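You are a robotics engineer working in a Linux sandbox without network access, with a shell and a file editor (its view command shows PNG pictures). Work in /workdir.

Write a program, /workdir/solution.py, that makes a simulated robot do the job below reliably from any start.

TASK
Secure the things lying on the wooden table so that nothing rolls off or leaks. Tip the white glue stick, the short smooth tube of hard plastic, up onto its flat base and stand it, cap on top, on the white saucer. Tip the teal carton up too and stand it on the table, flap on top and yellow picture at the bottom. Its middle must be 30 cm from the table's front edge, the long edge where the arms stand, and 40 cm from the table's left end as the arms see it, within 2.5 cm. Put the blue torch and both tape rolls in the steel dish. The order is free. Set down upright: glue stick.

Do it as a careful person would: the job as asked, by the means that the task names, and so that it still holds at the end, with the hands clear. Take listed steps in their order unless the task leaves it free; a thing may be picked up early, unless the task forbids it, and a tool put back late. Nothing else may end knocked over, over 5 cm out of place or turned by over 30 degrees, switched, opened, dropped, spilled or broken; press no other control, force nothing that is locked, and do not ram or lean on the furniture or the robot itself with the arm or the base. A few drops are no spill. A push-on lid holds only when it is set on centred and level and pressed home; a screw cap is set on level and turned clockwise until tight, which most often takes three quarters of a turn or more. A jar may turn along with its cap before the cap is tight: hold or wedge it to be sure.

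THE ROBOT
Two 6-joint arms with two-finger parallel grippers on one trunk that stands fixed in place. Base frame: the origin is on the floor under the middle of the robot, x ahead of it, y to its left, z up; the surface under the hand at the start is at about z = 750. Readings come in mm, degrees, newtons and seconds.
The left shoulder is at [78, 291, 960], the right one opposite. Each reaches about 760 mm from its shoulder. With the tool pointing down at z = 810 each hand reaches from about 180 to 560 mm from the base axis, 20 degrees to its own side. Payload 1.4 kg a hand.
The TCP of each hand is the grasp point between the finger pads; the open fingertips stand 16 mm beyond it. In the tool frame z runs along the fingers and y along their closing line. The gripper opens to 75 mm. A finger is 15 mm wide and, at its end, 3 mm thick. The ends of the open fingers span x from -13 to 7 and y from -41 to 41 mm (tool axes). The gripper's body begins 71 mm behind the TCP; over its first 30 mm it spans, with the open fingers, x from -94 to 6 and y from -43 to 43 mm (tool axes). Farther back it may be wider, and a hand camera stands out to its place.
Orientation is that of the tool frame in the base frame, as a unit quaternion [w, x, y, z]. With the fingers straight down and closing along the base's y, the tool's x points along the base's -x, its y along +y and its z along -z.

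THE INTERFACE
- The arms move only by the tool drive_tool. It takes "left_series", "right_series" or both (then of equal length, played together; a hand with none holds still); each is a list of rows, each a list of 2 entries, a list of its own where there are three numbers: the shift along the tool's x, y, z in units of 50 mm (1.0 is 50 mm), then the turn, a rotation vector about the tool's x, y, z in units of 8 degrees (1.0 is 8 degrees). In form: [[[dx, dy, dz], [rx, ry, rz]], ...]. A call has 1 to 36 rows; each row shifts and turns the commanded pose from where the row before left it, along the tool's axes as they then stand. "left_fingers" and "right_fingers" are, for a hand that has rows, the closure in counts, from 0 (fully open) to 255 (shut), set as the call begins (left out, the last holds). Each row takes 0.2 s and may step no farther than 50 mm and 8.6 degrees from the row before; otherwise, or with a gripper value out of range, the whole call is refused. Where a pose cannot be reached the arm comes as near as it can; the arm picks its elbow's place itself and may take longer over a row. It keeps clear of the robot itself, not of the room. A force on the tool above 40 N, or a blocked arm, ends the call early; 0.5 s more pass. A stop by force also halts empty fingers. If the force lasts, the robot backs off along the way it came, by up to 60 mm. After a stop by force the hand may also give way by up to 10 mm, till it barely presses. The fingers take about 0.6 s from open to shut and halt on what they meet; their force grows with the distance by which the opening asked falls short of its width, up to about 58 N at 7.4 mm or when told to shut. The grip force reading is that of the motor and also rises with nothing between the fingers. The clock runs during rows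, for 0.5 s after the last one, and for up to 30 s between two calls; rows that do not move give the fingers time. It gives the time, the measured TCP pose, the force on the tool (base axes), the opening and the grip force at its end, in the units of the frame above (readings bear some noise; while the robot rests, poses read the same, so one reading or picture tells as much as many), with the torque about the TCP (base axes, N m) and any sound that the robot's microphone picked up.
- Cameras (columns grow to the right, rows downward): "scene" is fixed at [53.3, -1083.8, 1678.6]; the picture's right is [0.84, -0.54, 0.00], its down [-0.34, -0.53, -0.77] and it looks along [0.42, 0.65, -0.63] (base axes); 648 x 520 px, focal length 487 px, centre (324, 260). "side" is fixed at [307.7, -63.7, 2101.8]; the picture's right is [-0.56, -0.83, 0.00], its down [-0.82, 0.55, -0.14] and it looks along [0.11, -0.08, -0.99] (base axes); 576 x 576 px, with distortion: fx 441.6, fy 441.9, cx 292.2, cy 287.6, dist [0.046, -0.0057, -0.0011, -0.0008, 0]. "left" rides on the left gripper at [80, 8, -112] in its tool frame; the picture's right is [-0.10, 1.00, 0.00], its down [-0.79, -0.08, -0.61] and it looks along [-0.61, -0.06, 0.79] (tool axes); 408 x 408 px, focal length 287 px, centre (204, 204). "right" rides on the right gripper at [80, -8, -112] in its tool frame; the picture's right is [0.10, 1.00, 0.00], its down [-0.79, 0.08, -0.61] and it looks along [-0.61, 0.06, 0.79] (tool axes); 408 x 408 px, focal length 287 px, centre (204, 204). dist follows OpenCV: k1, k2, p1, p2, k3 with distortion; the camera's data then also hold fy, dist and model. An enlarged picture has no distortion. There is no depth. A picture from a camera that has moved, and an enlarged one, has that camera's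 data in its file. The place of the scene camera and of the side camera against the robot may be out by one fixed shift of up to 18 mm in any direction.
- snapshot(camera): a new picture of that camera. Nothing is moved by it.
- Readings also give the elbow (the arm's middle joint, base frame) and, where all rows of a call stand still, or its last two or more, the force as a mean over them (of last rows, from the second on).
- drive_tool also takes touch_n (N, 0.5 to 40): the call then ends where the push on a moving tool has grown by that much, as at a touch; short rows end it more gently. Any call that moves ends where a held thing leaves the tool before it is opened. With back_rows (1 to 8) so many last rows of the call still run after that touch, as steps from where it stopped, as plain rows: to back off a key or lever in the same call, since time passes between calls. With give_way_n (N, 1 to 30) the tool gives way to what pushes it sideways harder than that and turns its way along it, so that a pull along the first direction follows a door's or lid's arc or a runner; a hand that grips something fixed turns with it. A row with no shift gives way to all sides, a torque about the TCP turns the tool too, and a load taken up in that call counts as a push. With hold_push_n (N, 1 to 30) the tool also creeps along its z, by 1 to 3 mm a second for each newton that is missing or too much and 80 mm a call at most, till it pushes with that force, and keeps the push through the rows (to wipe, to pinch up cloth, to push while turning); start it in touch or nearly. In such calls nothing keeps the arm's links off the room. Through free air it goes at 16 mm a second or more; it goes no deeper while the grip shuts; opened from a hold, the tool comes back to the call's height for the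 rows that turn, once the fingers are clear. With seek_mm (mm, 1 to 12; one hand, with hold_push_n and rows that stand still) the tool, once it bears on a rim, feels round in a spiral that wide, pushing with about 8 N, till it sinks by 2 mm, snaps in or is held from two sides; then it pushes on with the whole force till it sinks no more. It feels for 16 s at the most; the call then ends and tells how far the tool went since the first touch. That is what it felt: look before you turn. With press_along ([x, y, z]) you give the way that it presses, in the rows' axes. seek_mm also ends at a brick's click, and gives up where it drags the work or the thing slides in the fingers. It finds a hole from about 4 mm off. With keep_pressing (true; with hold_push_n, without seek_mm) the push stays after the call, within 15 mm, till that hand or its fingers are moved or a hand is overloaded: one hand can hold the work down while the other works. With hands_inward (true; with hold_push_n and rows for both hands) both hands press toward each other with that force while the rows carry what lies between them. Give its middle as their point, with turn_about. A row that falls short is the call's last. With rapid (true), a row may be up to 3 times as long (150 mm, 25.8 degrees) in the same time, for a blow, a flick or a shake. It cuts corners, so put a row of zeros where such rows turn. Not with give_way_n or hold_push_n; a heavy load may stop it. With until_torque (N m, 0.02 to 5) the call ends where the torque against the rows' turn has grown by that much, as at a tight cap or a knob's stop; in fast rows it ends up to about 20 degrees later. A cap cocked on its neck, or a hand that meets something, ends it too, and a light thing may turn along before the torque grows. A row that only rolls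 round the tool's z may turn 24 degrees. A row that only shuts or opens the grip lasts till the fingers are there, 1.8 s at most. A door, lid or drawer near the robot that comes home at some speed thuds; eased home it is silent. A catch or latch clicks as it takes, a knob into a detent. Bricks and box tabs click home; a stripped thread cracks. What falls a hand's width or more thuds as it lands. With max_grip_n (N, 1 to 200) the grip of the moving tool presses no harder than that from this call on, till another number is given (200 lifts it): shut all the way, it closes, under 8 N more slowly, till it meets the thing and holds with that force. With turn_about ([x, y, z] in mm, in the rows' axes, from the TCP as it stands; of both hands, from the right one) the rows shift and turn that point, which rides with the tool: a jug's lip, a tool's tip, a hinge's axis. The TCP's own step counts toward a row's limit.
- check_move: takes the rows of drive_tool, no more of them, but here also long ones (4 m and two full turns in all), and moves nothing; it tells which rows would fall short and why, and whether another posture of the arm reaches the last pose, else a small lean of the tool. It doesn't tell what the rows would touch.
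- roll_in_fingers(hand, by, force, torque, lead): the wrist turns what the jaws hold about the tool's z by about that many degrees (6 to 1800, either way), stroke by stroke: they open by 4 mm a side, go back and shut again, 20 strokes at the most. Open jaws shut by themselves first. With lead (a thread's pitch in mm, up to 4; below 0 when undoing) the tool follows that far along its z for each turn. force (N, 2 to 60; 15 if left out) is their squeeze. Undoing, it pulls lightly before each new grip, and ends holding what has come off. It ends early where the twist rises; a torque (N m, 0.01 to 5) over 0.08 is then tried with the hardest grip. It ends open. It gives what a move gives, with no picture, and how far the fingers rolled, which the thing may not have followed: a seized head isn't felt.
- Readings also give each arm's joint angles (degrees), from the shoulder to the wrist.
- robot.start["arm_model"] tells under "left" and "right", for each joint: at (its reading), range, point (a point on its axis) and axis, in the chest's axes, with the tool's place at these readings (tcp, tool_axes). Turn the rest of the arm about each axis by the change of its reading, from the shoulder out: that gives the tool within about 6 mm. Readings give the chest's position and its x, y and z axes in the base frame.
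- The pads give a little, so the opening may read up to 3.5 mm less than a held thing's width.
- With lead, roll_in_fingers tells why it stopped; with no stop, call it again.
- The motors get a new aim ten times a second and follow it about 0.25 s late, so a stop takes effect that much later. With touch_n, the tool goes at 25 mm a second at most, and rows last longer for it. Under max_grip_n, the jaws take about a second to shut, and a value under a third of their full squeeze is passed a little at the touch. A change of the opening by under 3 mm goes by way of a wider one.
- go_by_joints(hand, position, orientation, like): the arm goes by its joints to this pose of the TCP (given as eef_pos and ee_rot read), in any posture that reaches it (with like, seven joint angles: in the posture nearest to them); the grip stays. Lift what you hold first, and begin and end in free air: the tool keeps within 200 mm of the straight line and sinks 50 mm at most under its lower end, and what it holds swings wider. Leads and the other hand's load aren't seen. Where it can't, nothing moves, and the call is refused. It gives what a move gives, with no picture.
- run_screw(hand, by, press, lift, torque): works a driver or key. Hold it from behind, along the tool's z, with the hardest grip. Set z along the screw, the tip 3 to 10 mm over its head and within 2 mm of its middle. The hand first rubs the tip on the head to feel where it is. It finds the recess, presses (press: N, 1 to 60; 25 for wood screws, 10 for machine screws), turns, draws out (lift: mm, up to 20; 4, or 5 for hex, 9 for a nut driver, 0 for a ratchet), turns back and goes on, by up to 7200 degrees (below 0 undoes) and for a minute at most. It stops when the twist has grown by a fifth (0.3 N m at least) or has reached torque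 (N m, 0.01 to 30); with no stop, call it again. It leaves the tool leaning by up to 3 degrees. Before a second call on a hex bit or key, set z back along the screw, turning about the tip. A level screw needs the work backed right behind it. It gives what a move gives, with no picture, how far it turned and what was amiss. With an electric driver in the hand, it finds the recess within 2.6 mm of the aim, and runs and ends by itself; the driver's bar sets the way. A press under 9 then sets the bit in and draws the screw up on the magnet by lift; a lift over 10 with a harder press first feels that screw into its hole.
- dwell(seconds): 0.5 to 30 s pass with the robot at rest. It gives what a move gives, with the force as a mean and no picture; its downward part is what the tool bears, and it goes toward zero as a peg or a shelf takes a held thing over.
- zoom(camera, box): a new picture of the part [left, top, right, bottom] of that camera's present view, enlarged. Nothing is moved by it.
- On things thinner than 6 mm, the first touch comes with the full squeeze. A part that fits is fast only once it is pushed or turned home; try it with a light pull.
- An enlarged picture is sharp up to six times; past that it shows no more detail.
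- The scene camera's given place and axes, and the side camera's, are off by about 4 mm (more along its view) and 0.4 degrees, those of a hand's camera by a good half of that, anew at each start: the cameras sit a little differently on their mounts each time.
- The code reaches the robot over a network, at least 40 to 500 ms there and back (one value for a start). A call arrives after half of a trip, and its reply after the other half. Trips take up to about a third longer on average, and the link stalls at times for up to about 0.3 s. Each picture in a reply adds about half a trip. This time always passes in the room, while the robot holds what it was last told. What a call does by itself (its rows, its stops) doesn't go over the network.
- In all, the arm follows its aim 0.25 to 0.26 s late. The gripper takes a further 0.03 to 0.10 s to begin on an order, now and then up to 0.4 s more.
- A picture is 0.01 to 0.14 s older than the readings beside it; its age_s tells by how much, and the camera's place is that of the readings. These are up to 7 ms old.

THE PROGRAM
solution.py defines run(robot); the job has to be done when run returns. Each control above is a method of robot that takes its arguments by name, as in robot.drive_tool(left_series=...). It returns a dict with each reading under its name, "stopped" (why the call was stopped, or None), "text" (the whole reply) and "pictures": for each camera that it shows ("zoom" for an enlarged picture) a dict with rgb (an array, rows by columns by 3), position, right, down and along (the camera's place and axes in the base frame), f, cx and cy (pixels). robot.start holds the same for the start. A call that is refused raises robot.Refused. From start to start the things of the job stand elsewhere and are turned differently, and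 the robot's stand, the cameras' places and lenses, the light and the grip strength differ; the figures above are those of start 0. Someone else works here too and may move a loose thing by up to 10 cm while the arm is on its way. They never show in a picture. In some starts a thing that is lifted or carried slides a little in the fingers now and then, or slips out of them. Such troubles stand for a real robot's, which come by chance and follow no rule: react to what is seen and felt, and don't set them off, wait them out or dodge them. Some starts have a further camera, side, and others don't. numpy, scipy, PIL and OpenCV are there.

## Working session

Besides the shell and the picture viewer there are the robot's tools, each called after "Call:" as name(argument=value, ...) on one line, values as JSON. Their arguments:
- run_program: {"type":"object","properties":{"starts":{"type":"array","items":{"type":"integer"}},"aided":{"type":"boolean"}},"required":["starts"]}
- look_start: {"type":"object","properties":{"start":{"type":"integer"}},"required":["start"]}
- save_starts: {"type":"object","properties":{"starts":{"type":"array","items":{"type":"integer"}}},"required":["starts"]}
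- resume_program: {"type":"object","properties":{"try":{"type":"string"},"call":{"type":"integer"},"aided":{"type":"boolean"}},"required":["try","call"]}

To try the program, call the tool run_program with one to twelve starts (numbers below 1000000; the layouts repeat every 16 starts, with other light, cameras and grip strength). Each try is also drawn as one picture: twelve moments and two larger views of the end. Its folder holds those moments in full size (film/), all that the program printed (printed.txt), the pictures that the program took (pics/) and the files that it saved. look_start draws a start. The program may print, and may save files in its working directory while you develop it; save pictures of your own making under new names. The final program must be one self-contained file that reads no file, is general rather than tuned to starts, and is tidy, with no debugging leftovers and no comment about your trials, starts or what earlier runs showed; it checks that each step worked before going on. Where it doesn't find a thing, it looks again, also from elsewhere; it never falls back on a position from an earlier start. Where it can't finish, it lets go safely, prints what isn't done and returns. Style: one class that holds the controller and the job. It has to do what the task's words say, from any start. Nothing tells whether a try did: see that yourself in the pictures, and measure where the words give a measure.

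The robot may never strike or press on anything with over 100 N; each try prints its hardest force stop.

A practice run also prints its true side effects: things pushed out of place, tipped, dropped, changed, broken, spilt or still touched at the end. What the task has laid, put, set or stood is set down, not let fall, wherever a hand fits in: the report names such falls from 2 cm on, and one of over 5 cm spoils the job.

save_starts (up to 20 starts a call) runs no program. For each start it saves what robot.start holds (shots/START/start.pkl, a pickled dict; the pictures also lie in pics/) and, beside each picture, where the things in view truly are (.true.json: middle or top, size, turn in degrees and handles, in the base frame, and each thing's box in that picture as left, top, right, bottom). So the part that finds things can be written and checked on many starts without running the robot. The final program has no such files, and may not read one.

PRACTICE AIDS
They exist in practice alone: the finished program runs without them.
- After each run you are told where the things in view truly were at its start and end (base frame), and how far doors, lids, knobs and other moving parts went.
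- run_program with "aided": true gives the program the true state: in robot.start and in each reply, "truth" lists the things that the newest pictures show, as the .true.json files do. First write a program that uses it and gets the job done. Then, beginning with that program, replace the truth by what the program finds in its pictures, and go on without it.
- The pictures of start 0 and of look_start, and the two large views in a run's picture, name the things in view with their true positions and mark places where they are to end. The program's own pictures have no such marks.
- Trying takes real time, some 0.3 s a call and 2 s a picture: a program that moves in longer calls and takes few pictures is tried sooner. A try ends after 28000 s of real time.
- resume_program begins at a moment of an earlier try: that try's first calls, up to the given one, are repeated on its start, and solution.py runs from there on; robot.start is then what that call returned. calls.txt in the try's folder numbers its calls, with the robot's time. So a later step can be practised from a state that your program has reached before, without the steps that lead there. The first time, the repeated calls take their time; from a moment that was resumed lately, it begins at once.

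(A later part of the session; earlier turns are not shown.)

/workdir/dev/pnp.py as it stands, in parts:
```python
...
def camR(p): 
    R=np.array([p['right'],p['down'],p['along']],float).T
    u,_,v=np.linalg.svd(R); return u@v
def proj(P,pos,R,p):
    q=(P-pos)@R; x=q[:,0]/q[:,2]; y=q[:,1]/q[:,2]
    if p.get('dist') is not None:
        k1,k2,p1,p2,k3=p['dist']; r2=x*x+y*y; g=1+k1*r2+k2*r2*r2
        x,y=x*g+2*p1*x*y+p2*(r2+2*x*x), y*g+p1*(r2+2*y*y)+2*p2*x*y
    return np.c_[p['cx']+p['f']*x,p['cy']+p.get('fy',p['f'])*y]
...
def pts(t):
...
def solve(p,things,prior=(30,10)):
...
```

View /workdir/pics/t.png

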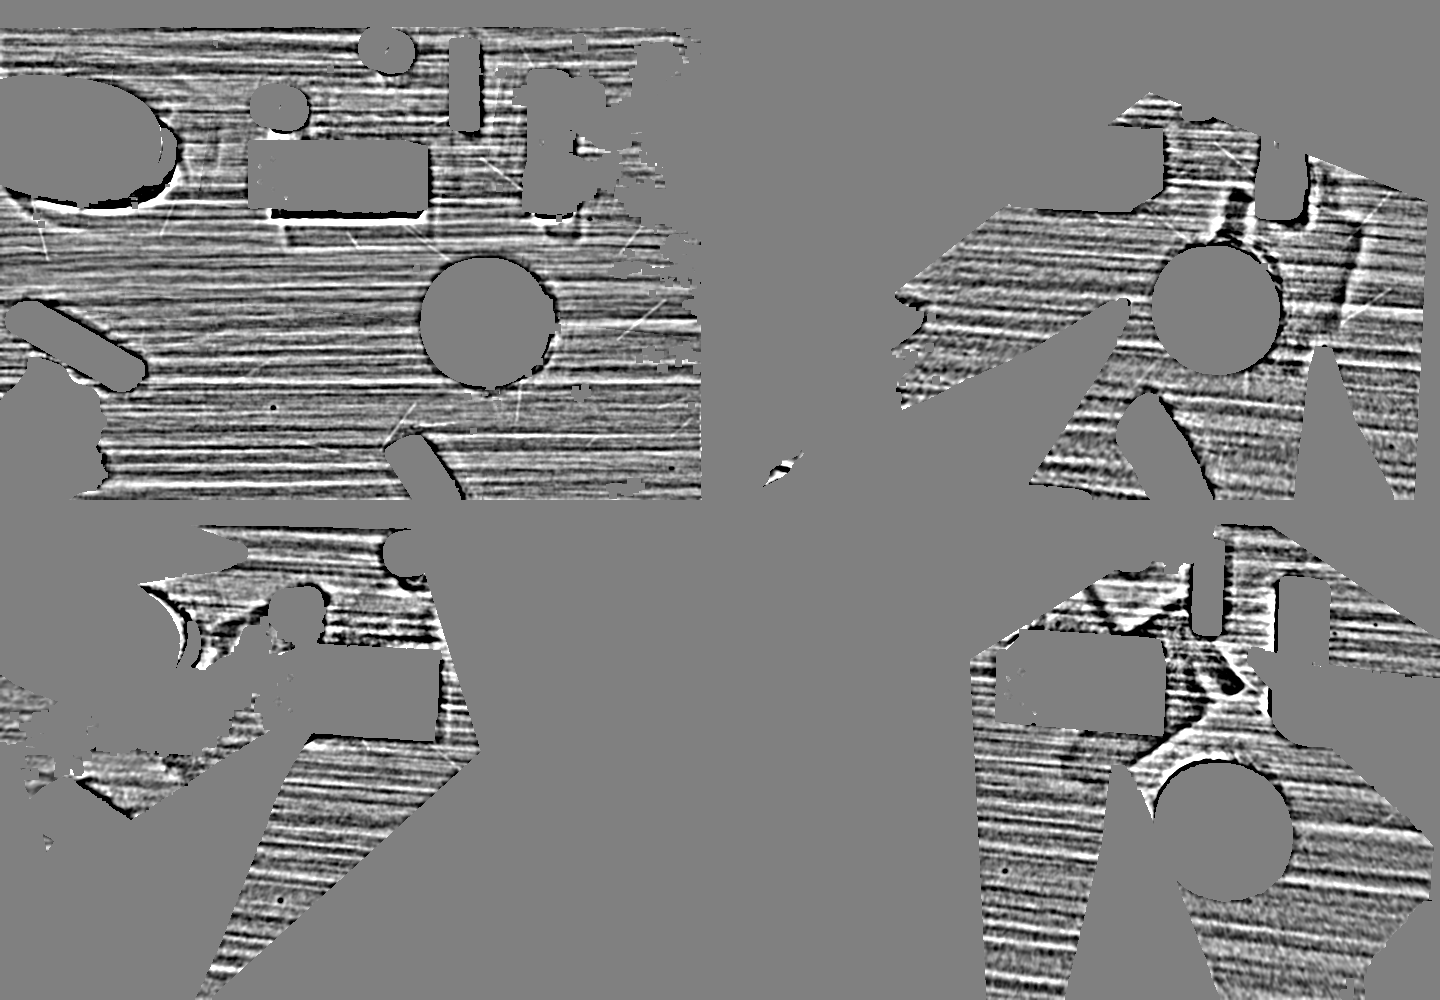

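```bash
cd /workdir && cat > dev/truepose.py <<'E'
import sys; sys.path.insert(0,'dev')
from kin import *
from pnp import *
import pickle,cv2
np.set_printoptions(precision=2,suppress=True,linewidth=200)
X,Y=np.meshgrid(np.arange(190,800,1.),np.arange(-520,420,1.),indexing='ij')
PG=np.c_[X.ravel(),Y.ravel(),0*X.ravel()+750]
def ortho(p,pos,R):
    uv=(proj(PG,pos,R,p)-.5).astype(np.float32); uv[((PG-pos)@R)[:,2]<1]=-9; uv=uv.reshape(*X.shape,2)
    return cv2.remap(p['rgb'].astype(np.float32),uv,None,cv2.INTER_LINEAR)
def wood(im):
    r,g,b=im.transpose(2,0,1)+1e-3
    m=((b<.7*g)&(r>.85*g)&(r<1.4*g)&(g>12)).astype(np.uint8); return np.log(r+g),cv2.erode(m,np.ones((11,11))).astype(np.float32)
def hp(L,m,s=1.):
    bl=lambda s: cv2.GaussianBlur(L*m,(0,0),s)/(cv2.GaussianBlur(m,(0,0),s)+1e-6)
    return (bl(s)-bl(3*s))*m
def boxres(p,things,pos,R):
    H,W=p['rgb'].shape[:2]; r=[]
    for t in things:
        P=pts(t)
        if P is None: continue
        b=np.array(t['box'],float)
        if not(b[0]>0 and b[1]>0 and b[2]<W-1 and b[3]<H-1): continue
        uv=proj(P,pos,R,p); r+=list(np.r_[uv.min(0),uv.max(0)]-b-[.5,.5,-.5,-.5])
    return np.array(r)
def moved(pos,R,x): return pos+x[:3],Rot.from_rotvec(np.radians(x[3:])).as_matrix()@R
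def scene_ref(log):
    Z=[r for k,r in log if k=='zoom_scene']; p0=Z[0]['pictures']['zoom']
    s=least_squares(lambda x:np.concatenate([boxres(r['pictures']['zoom'],r['truth'],*moved(p0['position'],camR(p0),x)) for r in Z]+[x[:3]/15,x[3:]/.4]),np.zeros(6),loss='cauchy',f_scale=1.5)
    print('scene',s.x,len(s.fun),np.median(abs(s.fun)))
    pos,R=moved(p0['position'],camR(p0),s.x); ref={}
    LM=[wood(ortho(r['pictures']['zoom'],pos,R)) for r in Z]; w=sum(m for L,m in LM)
    for sc in(3,2,1.2): ref[sc]=sum(hp(L,m,sc) for L,m in LM)/np.maximum(w,1)
    return ref,w>0
def align(p,things,pos,R,ref,M,usebox=1):
    for sc in(3,3,3,3,2,2,2,1.2,1.2,1.2,1.2,1.2,1.2):
        L,m=wood(ortho(p,pos,R)); h=hp(L,m,sc); ok=(cv2.erode(((m>0)&M).astype(np.uint8),np.ones((5,5)))>0); ok[::2]=0; ok[:,::2]=0
        ok&=(np.hypot(X-pos[0],Y-pos[1])<1.6*(pos[2]-750))
        if ok.sum()<300: return None
        a=ref[sc]; gx,gy=np.gradient(a); P=PG[ok.ravel()]; d=P-pos
        g=np.c_[gx[ok],gy[ok]]; g3=np.c_[g,-(g*d[:,:2]).sum(1)/d[:,2]]
        J=np.c_[g3,np.cross(d,g3)*np.pi/180]
        a=a[ok];h=h[ok]; k=np.median(abs(a))/np.median(abs(h)); e=h*k-a; sg=1.5*np.median(abs(e)); w=1/(1+(e/sg)**2)/(1+(g**2).sum(1)/np.median((g**2).sum(1))/9)
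        H=J.T@(J*w[:,None])/sg**2/30; b=J.T@(w*e)/sg**2/30
        r0=boxres(p,things,pos,R)
        if len(r0) and usebox:
            Jb=np.array([(boxres(p,things,*moved(pos,R,v*.01))-r0)/.01 for v in np.eye(6)]).T; wb=1/(1+r0**2)**2
            H+=Jb.T@(Jb*wb[:,None]); b-=Jb.T@(wb*r0)
        x=np.linalg.solve(H+np.eye(6)*1e-3,b); pos,R=moved(pos,R,x)
    ncc=(w*a*h).sum()/np.sqrt((w*a*a).sum()*(w*h*h).sum())
    return pos,R,ncc,np.sqrt(np.diag(np.linalg.inv(H))),len(r0),np.median(abs(r0)) if len(r0) else 0
if __name__=='__main__':
    d=sys.argv[1]; log=pickle.load(open(d+'/log.pkl','rb')); ref,M=scene_ref(log); out=[]; last=None
    for k,r in log:
        if k in('go','drive'): prev=last; last=r
        if not k.startswith('hand'): continue
        side=k[5:]; p=r['pictures']['zoom']; R0=camR(p)
        if len(boxres(p,r['truth'],p['position'],R0))<8: continue
        s=least_squares(lambda x:np.r_[boxres(p,r['truth'],*moved(p['position'],R0,x)),x[:3]/20,x[3:]/5],np.zeros(6),loss='soft_l1')
        s=least_squares(lambda x:np.r_[boxres(p,r['truth'],*moved(p['position'],R0,x)),x[:3]/20,x[3:]/5],s.x,loss='cauchy')
        a=align(p,r['truth'],*moved(p['position'],R0,s.x),ref,M)
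        if a is None: continue
        pos,R,ncc,sd,nb,mb=a; dR=R@R0.T; tcp=np.array(last[side+'_eef_pos']); w,x,y,z=last[side+'_ee_rot']; Rt=Rot.from_quat([x,y,z,w]).as_matrix()
        tp=pos+dR@(tcp-p['position'])
        print(side,'%.2f %2d %.1f'%(ncc,nb,mb),'tcp',tp-tcp,'rot(tool)',np.degrees(Rot.from_matrix(Rt.T@dR@Rt).as_rotvec()),'drive' if 'rows' in last else '')
        if ncc>.75: out.append(dict(side=side,q=np.delete(last[side+'_joint angles'],2),qprev=np.delete(prev[side+'_joint angles'],2),p=tcp,R=Rt,pt=tp,Rt=dR@Rt,F=last[side+'_ft_force'],T=last[side+'_torque']))
    pickle.dump(out,open(d+'/poses.pkl','wb'))
E
time python3 dev/truepose.py runs/003_start5
```

```text
scene [0. 0. 0. 0. 0. 0.] 6 0.0
real	0m6.120s
user	0m3.724s
sys	0m0.471s
```

```bash
cd /workdir && python3 - <<'E'
import pickle
log=pickle.load(open('runs/003_start5/log.pkl','rb'))
for k,r in log:
    if k in('zoom_scene','scene'): print(k,[(t['name'],t.get('box')) for t in r['truth']][:6])
print([list(t) for t in log[0][1]['truth']][:2])
E
ls runs/003_start5/pics | head -20; cat runs/003_start5/pics/002_zoom.json
```

```text
scene [('glue stick', None), ('saucer', None), ('cough syrup carton', None), ('table top', None), ('pocket torch', None), ('dressing dish', None)]
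zoom_scene [('glue stick', None), ('saucer', None), ('cough syrup carton', None), ('table top', None), ('pocket torch', None), ('dressing dish', None)]
zoom_scene [('glue stick', None), ('saucer', None), ('cough syrup carton', None), ('table top', None), ('pocket torch', None), ('dressing dish', None)]
zoom_scene [('glue stick', None), ('saucer', None), ('cough syrup carton', None), ('table top', None), ('pocket torch', None), ('dressing dish', None)]
zoom_scene [('glue stick', None), ('saucer', None), ('cough syrup carton', None), ('table top', None), ('pocket torch', None), ('dressing dish', None)]
zoom_scene [('glue stick', None), ('saucer', None), ('cough syrup carton', None), ('table top', None), ('pocket torch', None), ('dressing dish', None)]
zoom_scene [('glue stick', None), ('saucer', None), ('cough syrup carton', None), ('table top', None), ('pocket torch', None), ('dressing dish', None)]
[['name', 'centre', 'size', 'yaw', 'tilt', 'foot_top_z'], ['name', 'top', 'size', 'yaw']]
000_left.json
000_left.png
000_right.json
000_right.png
000_scene.json
000_scene.png
000_side.json
000_side.png
006_scene.json
006_scene.png
007_zoom.json
007_zoom.png
008_zoom.json
008_zoom.png
009_zoom.json
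009_zoom.png
010_zoom.json
010_zoom.png
011_zoom.json
011_zoom.pngcat: runs/003_start5/pics/002_zoom.json: No such file or directory
```

```bash
cd /workdir && cat > dev/truepose.py <<'E'
import sys; sys.path.insert(0,'dev')
from kin import *
from pnp import *
import pickle,cv2
np.set_printoptions(precision=1,suppress=True,linewidth=200)
X0,Y0=190,-520
X,Y=np.meshgrid(np.arange(X0,800,1.),np.arange(Y0,420,1.),indexing='ij')
PG=np.c_[X.ravel(),Y.ravel(),0*X.ravel()+750]
def ortho(p,pos,R):
    uv=(proj(PG,pos,R,p)-.5).astype(np.float32); uv[((PG-pos)@R)[:,2]<1]=-9; uv=uv.reshape(*X.shape,2)
    return cv2.remap(p['rgb'].astype(np.float32),uv,None,cv2.INTER_LINEAR)
def wood(im):
    r,g,b=cv2.GaussianBlur(im,(0,0),1).transpose(2,0,1)+1e-3
    m=((b<.72*g)&(r>.85*g)&(r<1.4*g)&(g>12)).astype(np.uint8); return np.log(im[...,0]+im[...,1]+1e-3),cv2.erode(m,np.ones((11,11))).astype(np.float32)
def hp(L,m,s=1.):
    bl=lambda s: cv2.GaussianBlur(L*m,(0,0),s)/(cv2.GaussianBlur(m,(0,0),s)+1e-6)
    h=(bl(s)-bl(3*s))*m
    e=np.sqrt(cv2.GaussianBlur(h*h,(0,0),8)/(cv2.GaussianBlur(m,(0,0),8)+1e-6)+.003**2)
    return h/e
def moved(pos,R,x): return pos+x[:3],Rot.from_rotvec(np.radians(x[3:])).as_matrix()@R
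def scene_ref(log,x):
    Z=[r for k,r in log if k=='zoom_scene']; p0=Z[0]['pictures']['zoom']
    pos,R=moved(p0['position'],camR(p0),x); ref={}
    LM=[wood(ortho(r['pictures']['zoom'],pos,R)) for r in Z]; w=sum(m for L,m in LM)
    for sc in(2,1.2): ref[sc]=sum(hp(L,m,sc) for L,m in LM)/np.maximum(w,1)
    return ref,w>0
def samples(p,pos,R,sc,step):
    L,m=wood(ortho(p,pos,R)); h=hp(L,m,sc); ok=cv2.erode(m,np.ones((5,5)))>0
    ok&=(np.hypot(X-pos[0],Y-pos[1])<1.5*(pos[2]-750))&(X%step==0)&(Y%step==0)
    gx,gy=np.gradient(h)
    return (PG[ok.ravel()]-pos)@R,h[ok],gx[ok],gy[ok]
def look(a,P): return cv2.remap(a.astype(np.float32),(P[...,1]-Y0).astype(np.float32).reshape(-1,P.shape[-2]),(P[...,0]-X0).astype(np.float32).reshape(-1,P.shape[-2]),cv2.INTER_LINEAR)
def hit(pos,d): return pos+d*((750-pos[...,2:])/d[...,2:])
def align(p,pos,R,ref,M):
    tcp=pos+R@np.array([-8,-4.5,137])
    rays,h,gx,gy=samples(p,pos,R,1.2,2)
    if len(h)<1000: return
    d=rays@R.T; n=np.cross(d,np.c_[-gy,gx,0*gx]); n/=np.linalg.norm(n,axis=1)[:,None]+1e-9; g=np.hypot(gx,gy); g=np.minimum(g,np.median(g)*2)**2; v=np.array([0,1.,0])
    for s in(.3,.2,.15,.1,.1,.1):
        w=g/(1+(n@v/s)**2)**2; v=np.linalg.eigh(n.T@(n*w[:,None]))[1][:,0]; v*=np.sign(v[1])
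    dR=Rot.from_rotvec(np.cross(v,[0,1,0])).as_matrix(); pos=tcp+dR@(pos-tcp); R=dR@R
    rays,h,gx,gy=samples(p,pos,R,2,4); k=np.random.default_rng(0).permutation(len(h))[:1500]; rays=rays[k];h=h[k]; best=[]
    for pit in np.arange(-7,7.1,1):
        dR=Rot.from_euler('y',pit,degrees=True).as_matrix(); d=rays@(dR@R).T
        for dz in np.arange(-18,19,6):
            pp=tcp+dR@(pos-tcp)+[0,0,dz]; dx=np.arange(-30,31,2.)
            P=hit(pp,d)[None]+dx[:,None,None]*[1,0,0]; s=look(ref[2],P)@h/len(h); j=s.argmax(); best.append((s[j],pp+[dx[j],0,0],dR@R))
    s0,pos,R=max(best,key=lambda b:b[0])
    for rnd,sc in enumerate((2,1.2,1.2)):
        rays,h,gx,gy=samples(p,pos,R,sc,2); a=ref[sc]; ax,ay=np.gradient(a)
        k=np.random.default_rng(0).permutation(len(h))[:30000]; rays=rays[k];h=h[k];gy=gy[k]
        if rnd==2:
            dy=np.arange(-30,31.); P=hit(pos,rays@R.T)[None]+dy[:,None,None]*[0,1,0]; s=look(ay,P)@gy/len(h)/gy.std()/ay[M].std(); pos=pos+[0,dy[s.argmax()],0]; yq=s.max(),np.sort(s[abs(dy-dy[s.argmax()])>5])[-1]
        for it in range(12):
            P=hit(pos,rays@R.T); d=P-pos; ok=look(M,P[None])[0]>.99
            g=np.c_[look(ax,P[None])[0],look(ay,P[None])[0]]; g3=np.c_[g,-(g*d[:,:2]).sum(1)/d[:,2]]
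            J=np.c_[g3,np.cross(d,g3)*np.pi/180]; av=look(a,P[None])[0]; e=h-av; w=ok/(1+e**2)
            H=J.T@(J*w[:,None])/10; x=np.linalg.solve(H+np.eye(6)*1e-2,J.T@(w*e)/10); pos,R=moved(pos,R,x*1.5)
    return pos,R,s0,(ok*av*h).sum()/np.sqrt((ok*av*av).sum()*(ok*h*h).sum()),yq,ok.sum(),np.sqrt(np.diag(np.linalg.inv(H)))
if __name__=='__main__':
    d=sys.argv[1]; log=pickle.load(open(d+'/log.pkl','rb')); st=int(d.split('start')[1])
    x=solve(log[0][1]['pictures']['scene'],json.load(open(f'shots/{st}/pics/000_scene.true.json'))['things'],(30,.4))[0]
    ref,M=scene_ref(log,x); out=[]; last=None
    for k,r in log:
        if k in('go','drive'): prev=last; last=r
        if not k.startswith('hand'): continue
        side=k[5:]; p=r['pictures']['zoom']; R0=camR(p)
        a=align(p,p['position'],R0,ref,M)
        if a is None: continue
        pos,R,s0,ncc,yq,n,sd=a; dR=R@R0.T; tcp=np.array(last[side+'_eef_pos']); w,x,y,z=last[side+'_ee_rot']; Rt=Rot.from_quat([x,y,z,w]).as_matrix()
        tp=pos+dR@(tcp-p['position'])
        print(side[0],'%.2f %.2f y%.2f/%.2f %5d'%(s0,ncc,*yq,n),'tcp',tp-tcp,'rot(tool)',np.degrees(Rot.from_matrix(Rt.T@dR@Rt).as_rotvec()),'D' if 'rows' in last else '')
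        if ncc>.5: out.append(dict(side=side,q=np.delete(last[side+'_joint angles'],2),qprev=np.delete(prev[side+'_joint angles'],2),p=tcp,R=Rt,pt=tp,Rt=dR@Rt,F=last[side+'_ft_force'],T=last[side+'_torque'],yq=yq))
    pickle.dump(out,open(d+'/poses.pkl','wb'))
E
time python3 dev/truepose.py runs/003_start5
```

```text
l 0.12 0.20 y0.04/0.03  1720 tcp [26.7 -1.7  4. ] rot(tool) [ 35.4 -12.1  16.4] 
l 0.25 0.60 y0.10/0.03 14284 tcp [-12.9  -8.6   0.3] rot(tool) [ 6.1 -0.4  0.3] 
l 0.21 0.28 y0.02/0.02 10179 tcp [  2.7 -14.    6.1] rot(tool) [ 10.1 -15.    7.2] 
l 0.11 0.14 y0.02/0.02 10014 tcp [-13.    1.8  -5. ] rot(tool) [  7.3 -30.7   9.3] 
l 0.11 0.16 y0.01/0.01 13626 tcp [ 17.8 -16.3  -0.8] rot(tool) [ 11.2 -24.3   7.2] D
l 0.10 0.15 y0.02/0.02 12542 tcp [-7.8  1.3  8.5] rot(tool) [  9.1 -28.5   7.8] D
l 0.11 0.22 y0.03/0.02 11334 tcp [-16.7  13.9  14. ] rot(tool) [13.3 -7.8  6.1] 
l 0.12 0.09 y0.08/0.07  4476 tcp [ -9.3 -29.5   2.2] rot(tool) [  4.6 -30.5 -12. ] 
l 0.13 0.19 y0.04/0.03 10759 tcp [  3.5  -6.1 -18.9] rot(tool) [-9.9 -2.5 -8.6] 
l 0.24 0.43 y0.02/0.01 26902 tcp [ 1.2 -6.3  5.3] rot(tool) [3.6 5.5 0.9] 
l 0.32 0.83 y0.15/0.02 28479 tcp [-5.8 -4.1  8.4] rot(tool) [ 2.7  1.7 -1.2] D
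l 0.25 0.26 y0.01/0.01 22565 tcp [  9.9 -26.6  -0. ] rot(tool) [ 5.8 11.6  2.6] D
l 0.10 0.24 y0.05/0.03  2524 tcp [-62.6  17.8  18.4] rot(tool) [ 17.6 -13.4   4.3] 
l 0.11 0.12 y0.02/0.02 14356 tcp [ 42.6 -28.3   2.2] rot(tool) [ 10.1 -21.    4.2] 
l 0.22 0.41 y0.03/0.03 18981 tcp [ 12.5  17.  -32.2] rot(tool) [8.2 2.9 3.4] 
l 0.11 0.25 y0.02/0.02  8129 tcp [ 23.4  23.5 -17.8] rot(tool) [-10.3  -6.8  -9.3] 
l 0.09 0.34 y0.02/0.02 11135 tcp [ 12.7  21.2 -11.4] rot(tool) [-3.9 -3.3 -6.2] D
l 0.10 0.33 y0.03/0.03 12992 tcp [ 15.4  -2.9 -14.4] rot(tool) [-4.7 -3.9 -7.1] D
l 0.14 0.17 y0.02/0.02  4238 tcp [-23.7  10.5 -28.4] rot(tool) [ 38.  -14.9  12.1] 
l 0.12 0.27 y0.02/0.02 12350 tcp [-11.   43.7  -2.5] rot(tool) [ 0.6 -5.5 -5. ] 
l 0.10 0.07 y0.03/0.02 14036 tcp [24.7  4.3 -5.5] rot(tool) [12.5  4.6  7.5] 
l 0.51 0.78 y0.32/0.04  9994 tcp [-4.8  0.5 -0.3] rot(tool) [-2.7 -2.2 -3.5] 
l 0.48 0.76 y0.35/0.03  9051 tcp [-4.9  2.  -0.8] rot(tool) [-2.6 -2.1 -3.7] D
l 0.54 0.78 y0.32/0.02  9648 tcp [-4.8  0.9 -0.6] rot(tool) [-2.6 -2.1 -3.6] D
l 0.26 0.24 y0.04/0.02  6023 tcp [  6.6 -16.9  -8.7] rot(tool) [ 18.9 -16.4   7.3] 
l 0.58 0.85 y0.30/0.02 22344 tcp [-5.6  0.1  0.4] rot(tool) [-2.1 -2.3 -3.7] 
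l 0.25 0.40 y0.02/0.02 19375 tcp [ 5.8 -8.9 -2. ] rot(tool) [-7.4 -7.5 -4.2] 
l 0.17 0.50 y0.02/0.02 17533 tcp [-10.4  45.6  -8.6] rot(tool) [ 1.4 -2.  -4.5] 
l 0.20 0.32 y0.02/0.01 19824 tcp [  6.2 -15.  -20.3] rot(tool) [ 5.4  5.3 -1.5] D
l 0.20 0.53 y0.03/0.03 16097 tcp [-10.4  63.5  -6.6] rot(tool) [ 1.  -3.  -4.4] D
l 0.52 0.82 y0.29/0.02 16007 tcp [-6.1  1.3  0.3] rot(tool) [-1.8 -2.2 -4.2] 
l 0.15 0.29 y0.02/0.02 12059 tcp [-4.6 -3.8 -0.5] rot(tool) [ -5.6 -13.3  -2.4] 
r 0.28 0.52 y0.03/0.02 14398 tcp [ 3.5 24.8 -8.4] rot(tool) [ 2.1  4.  -0.4] 
r 0.15 0.20 y0.03/0.02 11775 tcp [26.8 26.   6.8] rot(tool) [-14.8 -10.4  -5.8] 
r 0.11 0.14 y0.03/0.02 14887 tcp [-4.9 27.4 -9.1] rot(tool) [11.3 -8.1  1.2] 
r 0.25 0.89 y0.20/0.04 18133 tcp [ 4.6 -1.2  2.5] rot(tool) [ 3.4 -0.8  3.2] 
r 0.26 0.90 y0.23/0.03 17609 tcp [ 4.6 -0.7  2.3] rot(tool) [ 3.4 -0.8  3.2] D
r 0.27 0.91 y0.25/0.01 16722 tcp [ 4.7 -0.7  1.9] rot(tool) [ 3.5 -0.8  3.3] D
r 0.10 0.17 y0.02/0.02 15582 tcp [27.7 19.4 -3.2] rot(tool) [-21.2  -2.2 -11.6] 
r 0.19 0.30 y0.01/0.01 25452 tcp [20.4  5.7  8.5] rot(tool) [9.1 7.4 5. ] 
r 0.16 0.33 y0.02/0.02 11379 tcp [ 15.6  40.6 -23. ] rot(tool) [ 8.3 10.2  1. ] 
r 0.24 0.44 y0.02/0.02 18061 tcp [  8.2 -11.6  -2.5] rot(tool) [4.6 3.2 3.3] 
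r 0.22 0.47 y0.02/0.02 13824 tcp [ 4.2 39.6 -2.5] rot(tool) [4.1 0.9 2.7] D
r 0.19 0.26 y0.02/0.02 14405 tcp [11.6 46.9 -6. ] rot(tool) [5.5 8.1 3.5] D
r 0.19 0.49 y0.03/0.03 10424 tcp [  4.   -4.8 -22.4] rot(tool) [ 7.  -2.3 -0. ] 
r 0.21 0.51 y0.05/0.03  6473 tcp [ 2.4 60.4  1.4] rot(tool) [-1.7  2.9  2. ] 
r 0.49 0.85 y0.22/0.03 15222 tcp [  9.9 -11.2   6. ] rot(tool) [-2.8  1.6 -1.4] 
r 0.25 0.82 y0.20/0.01 21713 tcp [  2.1 -11.8  -2. ] rot(tool) [ 3.4 -2.6  1.2] 
r 0.27 0.82 y0.17/0.02 21268 tcp [  2.  -11.8  -1.8] rot(tool) [ 3.4 -2.6  1.3] D
r 0.33 0.82 y0.20/0.02 21782 tcp [  3.2 -12.8  -1.8] rot(tool) [ 3.3 -2.6  1.5] D
r 0.21 0.47 y0.03/0.02 10148 tcp [ -9.   22.9 -20.6] rot(tool) [ 0.5 -1.5  0.6] 
r 0.17 0.81 y0.15/0.02 12178 tcp [  4.  -11.    2.6] rot(tool) [ 3.1 -2.6  1.2] 
r 0.10 0.24 y0.02/0.01 10971 tcp [ 6.1 40.9  6.9] rot(tool) [-0.9  6.6 -0.3] 
r 0.12 0.15 y0.02/0.01 20974 tcp [ 12.8 -23.4  -0.9] rot(tool) [-18.2  10.9  -7.5] 
r 0.09 0.08 y0.02/0.01 22981 tcp [-27.7   3.6  27.9] rot(tool) [-16.8  15.   -4.1] D
r 0.11 0.16 y0.02/0.02 21652 tcp [ 10.4 -25.3  -0.9] rot(tool) [-17.   10.9  -6.6] D
r 0.10 0.07 y0.02/0.02 13838 tcp [ 30.5  10.  -16.2] rot(tool) [-8.9  3.7 -6.6] 
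r 0.13 0.14 y0.03/0.03  4053 tcp [  0.6 -42.9  17.3] rot(tool) [-20.4 -30.1 -11. ] 
r 0.18 0.44 y0.02/0.01 11816 tcp [  6.1  13.3 -10.9] rot(tool) [-3.2  3.8 -3.2] 
r 0.14 0.18 y0.02/0.02 11774 tcp [-5.5 47.3  2. ] rot(tool) [-9.4 -9.4 -9.8] 
r 0.11 0.17 y0.02/0.02  9972 tcp [18.5 -3.6 11.2] rot(tool) [ -6.5 -16.9  -9.3] D
r 0.11 0.15 y0.02/0.01 15042 tcp [-13.8  36.2  31.1] rot(tool) [-12.7  -8.1 -10.6] D
r 0.29 0.42 y0.02/0.02 25778 tcp [  3.9 -50.8  -0.7] rot(tool) [ 4.4 -5.1  2.1] 
r 0.51 0.81 y0.24/0.03 18161 tcp [  9.2 -10.1   9. ] rot(tool) [-2.8  1.8 -0.7] 
real	3m11.009s
user	3m8.524s
sys	0m2.376s
```

```bash
cd /workdir && cat > dev/truepose.py <<'E'
import sys; sys.path.insert(0,'dev')
from kin import *
from pnp import *
import pickle,cv2,time
np.set_printoptions(precision=1,suppress=True,linewidth=200)
f32=np.float32
def ortho(p,pos,R,x0,y0,nx,ny,res):
    K=np.array([[p['f'],0,p['cx']-.5],[0,p['f'],p['cy']-.5],[0,0,1]])
    H=K@R.T@np.array([[0,res,x0-pos[0]],[res,0,y0-pos[1]],[0,0,750-pos[2]]])
    im=cv2.warpPerspective(p['rgb'].astype(f32),H,(ny,nx),flags=cv2.INTER_LINEAR|cv2.WARP_INVERSE_MAP)
    im[(H[2,0]*np.arange(ny)[None]+H[2,1]*np.arange(nx)[:,None]+H[2,2])<=0]=0
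    return im
def wood(im,res):
    r,g,b=cv2.split(cv2.GaussianBlur(im,(0,0),1)); k=2*int(4.5/res)+1
    m=((b<.72*g)&(r>.85*g)&(r<1.4*g)&(g>12)).astype(np.uint8); return np.log(im[...,0]+im[...,1]+1e-3),cv2.erode(m,np.ones((k,k))).astype(f32)
def mb(a,m,s): return cv2.GaussianBlur(a*m,(0,0),s)/(cv2.GaussianBlur(m,(0,0),s)+1e-6)
def hp(L,m,s,res):
    h=(mb(L,m,s/res)-mb(L,m,3*s/res))*m
    return h/np.sqrt(mb(h*h,m,8/res)+.003**2)
def moved(pos,R,x): return pos+x[:3],Rot.from_rotvec(np.radians(x[3:])).as_matrix()@R
X0,Y0=170,-560
def scene_ref(log,x):
    Z=[r for k,r in log if k=='zoom_scene']; p0=Z[0]['pictures']['zoom']
    pos,R=moved(p0['position'],camR(p0),x); ref={}
    LM=[wood(ortho(r['pictures']['zoom'],pos,R,X0,Y0,680,1000,1),1) for r in Z]; w=sum(m for L,m in LM)
    for sc in(2,1.2):
        a=sum(hp(L,m,sc,1) for L,m in LM)/np.maximum(w,1); ref[sc]=np.dstack([a,*np.gradient(a),cv2.erode((w>0).astype(f32),np.ones((3,3)))]).astype(f32)
    return ref
def samples(p,pos,R,sc,res):
    rad=min(1.5*(pos[2]-750),420); n=int(2*rad/res); x0,y0=pos[0]-rad,pos[1]-rad
    L,m=wood(ortho(p,pos,R,x0,y0,n,n,res),res); h=hp(L,m,sc,res); ok=cv2.erode(m,np.ones((3,3)))>0
    i,j=np.nonzero(ok); P=np.c_[x0+i*res,y0+j*res,0*i+750]; k=np.nonzero(np.hypot(*(P-pos).T[:2])<rad)[0]; k=np.random.default_rng(0).permutation(k)
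    gx,gy=np.gradient(h,res); 
    t=[mb(v,ok.astype(f32),8/res)[i[k],j[k]] for v in(gx*gx,gy*gy,gx*gy)] if sc==1.3 else None
    return (P[k]-pos)@R,h[i[k],j[k]],gy[i[k],j[k]],t
def look(a,P):
    r=cv2.remap(a,(P[...,1]-Y0).astype(f32).reshape(-1,P.shape[-2]),(P[...,0]-X0).astype(f32).reshape(-1,P.shape[-2]),cv2.INTER_LINEAR)
    return r.reshape(P.shape[:-1]+a.shape[2:])
def hit(pos,d): return pos+d*((750-pos[...,2:])/d[...,2:])
def gn(pos,R,rays,h,a,n,lam=1e-2):
    for it in range(n):
        P=hit(pos,rays@R.T); d=P-pos; v=look(a,P); ok=v[:,3]>.99
        g=v[:,1:3]; g3=np.c_[g,-(g*d[:,:2]).sum(1)/d[:,2]]
        J=np.c_[g3,np.cross(d,g3)*np.pi/180]; e=h-v[:,0]; w=ok/(1+e**2)
        H=J.T@(J*w[:,None])/10; x=np.linalg.solve(H+np.eye(6)*lam,J.T@(w*e)/10); pos,R=moved(pos,R,x*1.5)
    return pos,R,(ok*v[:,0]*h).sum()/np.sqrt((ok*v[:,0]**2).sum()*(ok*h*h).sum()+1e-9),H
def align(p,pos,R,ref):
    tcp=pos+R@np.array([-8,-4.5,137])
    rays,h,gy,t=samples(p,pos,R,1.3,1.5)
    if len(h)<1500: return
    n=1500; a,b,c=[v[:n] for v in t]; th=.5*np.arctan2(2*c,a-b); coh=np.hypot(a-b,2*c)/(a+b+1e-9); d=rays[:n]@R.T
    def res(v):
        e=np.array([v[0],1,v[1]])-d*(v[1]/d[:,2:]); return np.r_[coh**3*(np.arctan2(-e[:,0],e[:,1])-th),v*.05]
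    v=least_squares(res,[0,0],loss='cauchy',f_scale=.02).x; v=np.array([v[0],1,v[1]]); v/=np.linalg.norm(v)
    dR=Rot.from_rotvec(np.cross(v,[0,1,0])).as_matrix(); pos=tcp+dR@(pos-tcp); R=dR@R; R1=R
    rays,h,gy,t=samples(p,pos,R,2,2); best=[]; a=np.ascontiguousarray(ref[2][...,0]); dx=np.arange(-24,25,2.)
    for pit in np.arange(-8,8.1,1):
        dR=Rot.from_euler('y',pit,degrees=True).as_matrix(); d=rays[:1000]@(dR@R).T
        for dz in np.arange(-16,17,4):
            pp=tcp+dR@(pos-tcp)+[0,0,dz]
            s=look(a,hit(pp,d)[None]+dx[:,None,None]*[1,0,0])@h[:1000]/1000; j=s.argmax(); best.append((s[j],pp+[dx[j],0,0],dR@R))
    best.sort(key=lambda b:-b[0]); c=[gn(b[1],b[2],rays[:2000],h[:2000],ref[2],8,.3) for b in best[:10]]
    k=int(np.argmax([b[2] for b in c])); pos,R,s0,_=c[k]
    rays,h,gy,t=samples(p,pos,R,1.2,1.2); rays=rays[:20000];h=h[:20000];gy=gy[:20000]
    pos,R,s,H=gn(pos,R,rays[:5000],h[:5000],ref[1.2],6)
    dy=np.arange(-30,31.); g=look(np.ascontiguousarray(ref[1.2][...,2]),hit(pos,rays@R.T)[None]+dy[:,None,None]*[0,1,0]); s=g@gy/len(h)/gy.std()/g.std(); pos=pos+[0,dy[s.argmax()],0]; yq=s.max(),np.sort(s[abs(dy-dy[s.argmax()])>5])[-1]
    pos,R,ncc,H=gn(pos,R,rays,h,ref[1.2],10)
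    return pos,R,s0,ncc,yq,len(h),k,np.degrees(Rot.from_matrix(R@R1.T).as_rotvec())
if __name__=='__main__':
    d=sys.argv[1]; log=pickle.load(open(d+'/log.pkl','rb')); st=int(d.split('start')[1])
    x=solve(log[0][1]['pictures']['scene'],json.load(open(f'shots/{st}/pics/000_scene.true.json'))['things'],(30,.4))[0]
    ref=scene_ref(log,x); out=[]; last=None
    for k,r in log:
        if k in('go','drive'): prev=last; last=r
        if not k.startswith('hand'): continue
        side=k[5:]; p=r['pictures']['zoom']; R0=camR(p)
        a=align(p,p['position'],R0,ref)
        if a is None: continue
        pos,R,s0,ncc,yq,n,kk,d1=a; dR=R@R0.T; tcp=np.array(last[side+'_eef_pos']); w,x,y,z=last[side+'_ee_rot']; Rt=Rot.from_quat([x,y,z,w]).as_matrix()
        tp=pos+dR@(tcp-p['position'])
        if len(sys.argv)>2 or ncc<.6: print(side[0],'%.2f %.2f y%.2f/%.2f %5d'%(s0,ncc,*yq,n),kk,d1[[0,2]],'tcp',tp-tcp,'rot',np.degrees(Rot.from_matrix(Rt.T@dR@Rt).as_rotvec()),'D' if 'rows' in last else '')
        if ncc>.6: out.append(dict(side=side,q=np.delete(last[side+'_joint angles'],2),qprev=np.delete(prev[side+'_joint angles'],2),p=tcp,R=Rt,pt=tp,Rt=dR@Rt,F=last[side+'_ft_force'],T=last[side+'_torque'],yq=yq,drive='rows' in last))
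    pickle.dump(out,open(d+'/poses.pkl','wb')); print(len(out))
E
time python3 dev/truepose.py runs/003_start5 v | awk 'NR<=34 || $3<0.6'
```

```text
l 0.77 0.80 y0.26/0.02 20000 7 [-1.6 -1. ] tcp [-4.5 -0.5  4. ] rot [ 1.7 -3.1 -2.2] 
l 0.74 0.77 y0.21/0.02 20000 1 [ 0.4 -0.3] tcp [-1.9 -1.8  8.9] rot [ 3.1  1.8 -1. ] 
l 0.74 0.79 y0.22/0.01 20000 8 [-2.2 -1.2] tcp [-8.6 -5.  -0.6] rot [ 1.3 -3.3 -2.4] 
l 0.81 0.81 y0.24/0.02 20000 0 [-0.3 -0.1] tcp [-5.   0.5 -0.5] rot [-0.2 -3.5 -3.1] 
l 0.83 0.83 y0.28/0.01 20000 2 [-0. -0.] tcp [-4.8  0.4 -0.4] rot [-0.2 -3.4 -3.1] D
l 0.83 0.82 y0.26/0.02 20000 0 [-0.   0.2] tcp [-4.9  0.9 -0.9] rot [-0.1 -3.4 -3.1] D
l 0.75 0.79 y0.27/0.03 20000 9 [-0.7 -0.5] tcp [-3.8 -1.4  0.4] rot [ 1.9 -3.1 -2.5] 
l 0.77 0.79 y0.20/0.03 20000 6 [ 0.9 -1.2] tcp [-4.2 -6.5  6.9] rot [ 1.9  2.9 -2.8] 
l 0.65 0.77 y0.17/0.04 20000 4 [-1.5 -2. ] tcp [-5.2 -6.4  5.9] rot [ 3.1  1.  -2.7] 
l 0.82 0.82 y0.21/0.02 20000 1 [-0.7 -0.2] tcp [-5.9 -4.1  8.6] rot [ 2.8  1.6 -1.2] 
l 0.85 0.82 y0.21/0.02 20000 8 [-0.5 -0.1] tcp [-6.  -4.3  8.3] rot [ 2.7  1.7 -1.2] D
l 0.82 0.81 y0.19/0.01 20000 1 [-0.6 -0.3] tcp [-5.1 -3.6  9. ] rot [ 2.9  1.6 -1.3] D
l 0.76 0.77 y0.24/0.02 20000 8 [-2.3 -1.1] tcp [-4.   1.   4.7] rot [ 0.6 -3.5 -1.2] 
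l 0.75 0.78 y0.22/0.03 20000 8 [-2.2 -0.4] tcp [-6.3 -4.1  1.7] rot [-0.7 -3.4 -2.5] 
l 0.82 0.82 y0.20/0.02 20000 0 [0.1 0.1] tcp [-4.1 -4.3  7.5] rot [ 3.4  0.3 -1.4] 
l 0.79 0.82 y0.21/0.03 20000 6 [2.2 0.5] tcp [-3.  -6.2  3.7] rot [ 3.5  1.4 -2.4] 
l 0.80 0.81 y0.22/0.02 20000 0 [1.5 0.4] tcp [-2.7 -6.2  3.7] rot [ 3.5  1.4 -2.4] D
l 0.77 0.82 y0.21/0.02 20000 4 [1.8 0.3] tcp [-2.8 -5.9  3.6] rot [ 3.5  1.4 -2.5] D
l 0.66 0.80 y0.19/0.02 20000 3 [-2.1 -2.2] tcp [-8.  -5.4 -0.4] rot [ 2.7 -1.7 -3.2] 
l 0.76 0.83 y0.21/0.04 20000 7 [-0.9 -1.6] tcp [-5.2 -6.5  6.8] rot [ 3.2  0.7 -2.3] 
l 0.74 0.79 y0.21/0.03 20000 2 [-2.5 -1.2] tcp [-4.2 -4.1  3.7] rot [ 3.6 -0.9 -1.3] 
l 0.71 0.78 y0.35/0.06 20000 6 [ 1.7 -0.3] tcp [-4.8  0.7 -0.3] rot [-2.7 -2.2 -3.5] 
l 0.70 0.76 y0.37/0.03 20000 4 [ 1. -0.] tcp [-4.8  2.  -0.8] rot [-2.6 -2.1 -3.7] D
l 0.72 0.78 y0.37/0.03 20000 2 [1.4 0.1] tcp [-4.8  1.  -0.6] rot [-2.6 -2.1 -3.6] D
l 0.79 0.80 y0.25/0.02 20000 4 [-0.5  0.7] tcp [-5.8 -2.2  2.7] rot [ 1.4 -3.  -2.2] 
l 0.85 0.85 y0.30/0.02 20000 3 [1.1 0. ] tcp [-5.6  0.4  0.5] rot [-2.1 -2.3 -3.7] 
l 0.84 0.85 y0.28/0.02 20000 5 [-0.3 -0. ] tcp [-7.  -1.3  0.8] rot [-2.  -2.  -3.8] 
l 0.86 0.84 y0.25/0.03 20000 4 [1.5 0. ] tcp [-11.9  -1.3  -6.8] rot [ 0.6 -3.3 -4.3] 
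l 0.84 0.83 y0.26/0.02 20000 9 [ 1.1 -0.4] tcp [-10.7  -0.5  -6.9] rot [ 0.8 -3.2 -4.5] D
l 0.84 0.83 y0.26/0.02 20000 9 [ 0.2 -0.6] tcp [-10.9   0.1  -7. ] rot [ 0.8 -3.2 -4.5] D
l 0.81 0.81 y0.30/0.03 20000 5 [ 0.6 -0.5] tcp [-6.1  1.4  0.5] rot [-1.8 -2.2 -4.2] 
l 0.79 0.80 y0.28/0.03 20000 1 [-1.7 -0.3] tcp [-4.1  0.1  2.4] rot [-2.9 -2.3 -2.7] 
r 0.86 0.85 y0.25/0.01 20000 7 [-1.8 -0.8] tcp [ 0.3 -2.9  1.8] rot [3.7 0.7 2.1] 
r 0.79 0.84 y0.23/0.03 20000 6 [ 0.4 -0.2] tcp [  2.3 -14.7   5.4] rot [-0.8  4.   1.1] 
64
real	1m3.164s
user	0m57.932s
sys	0m0.980s
```

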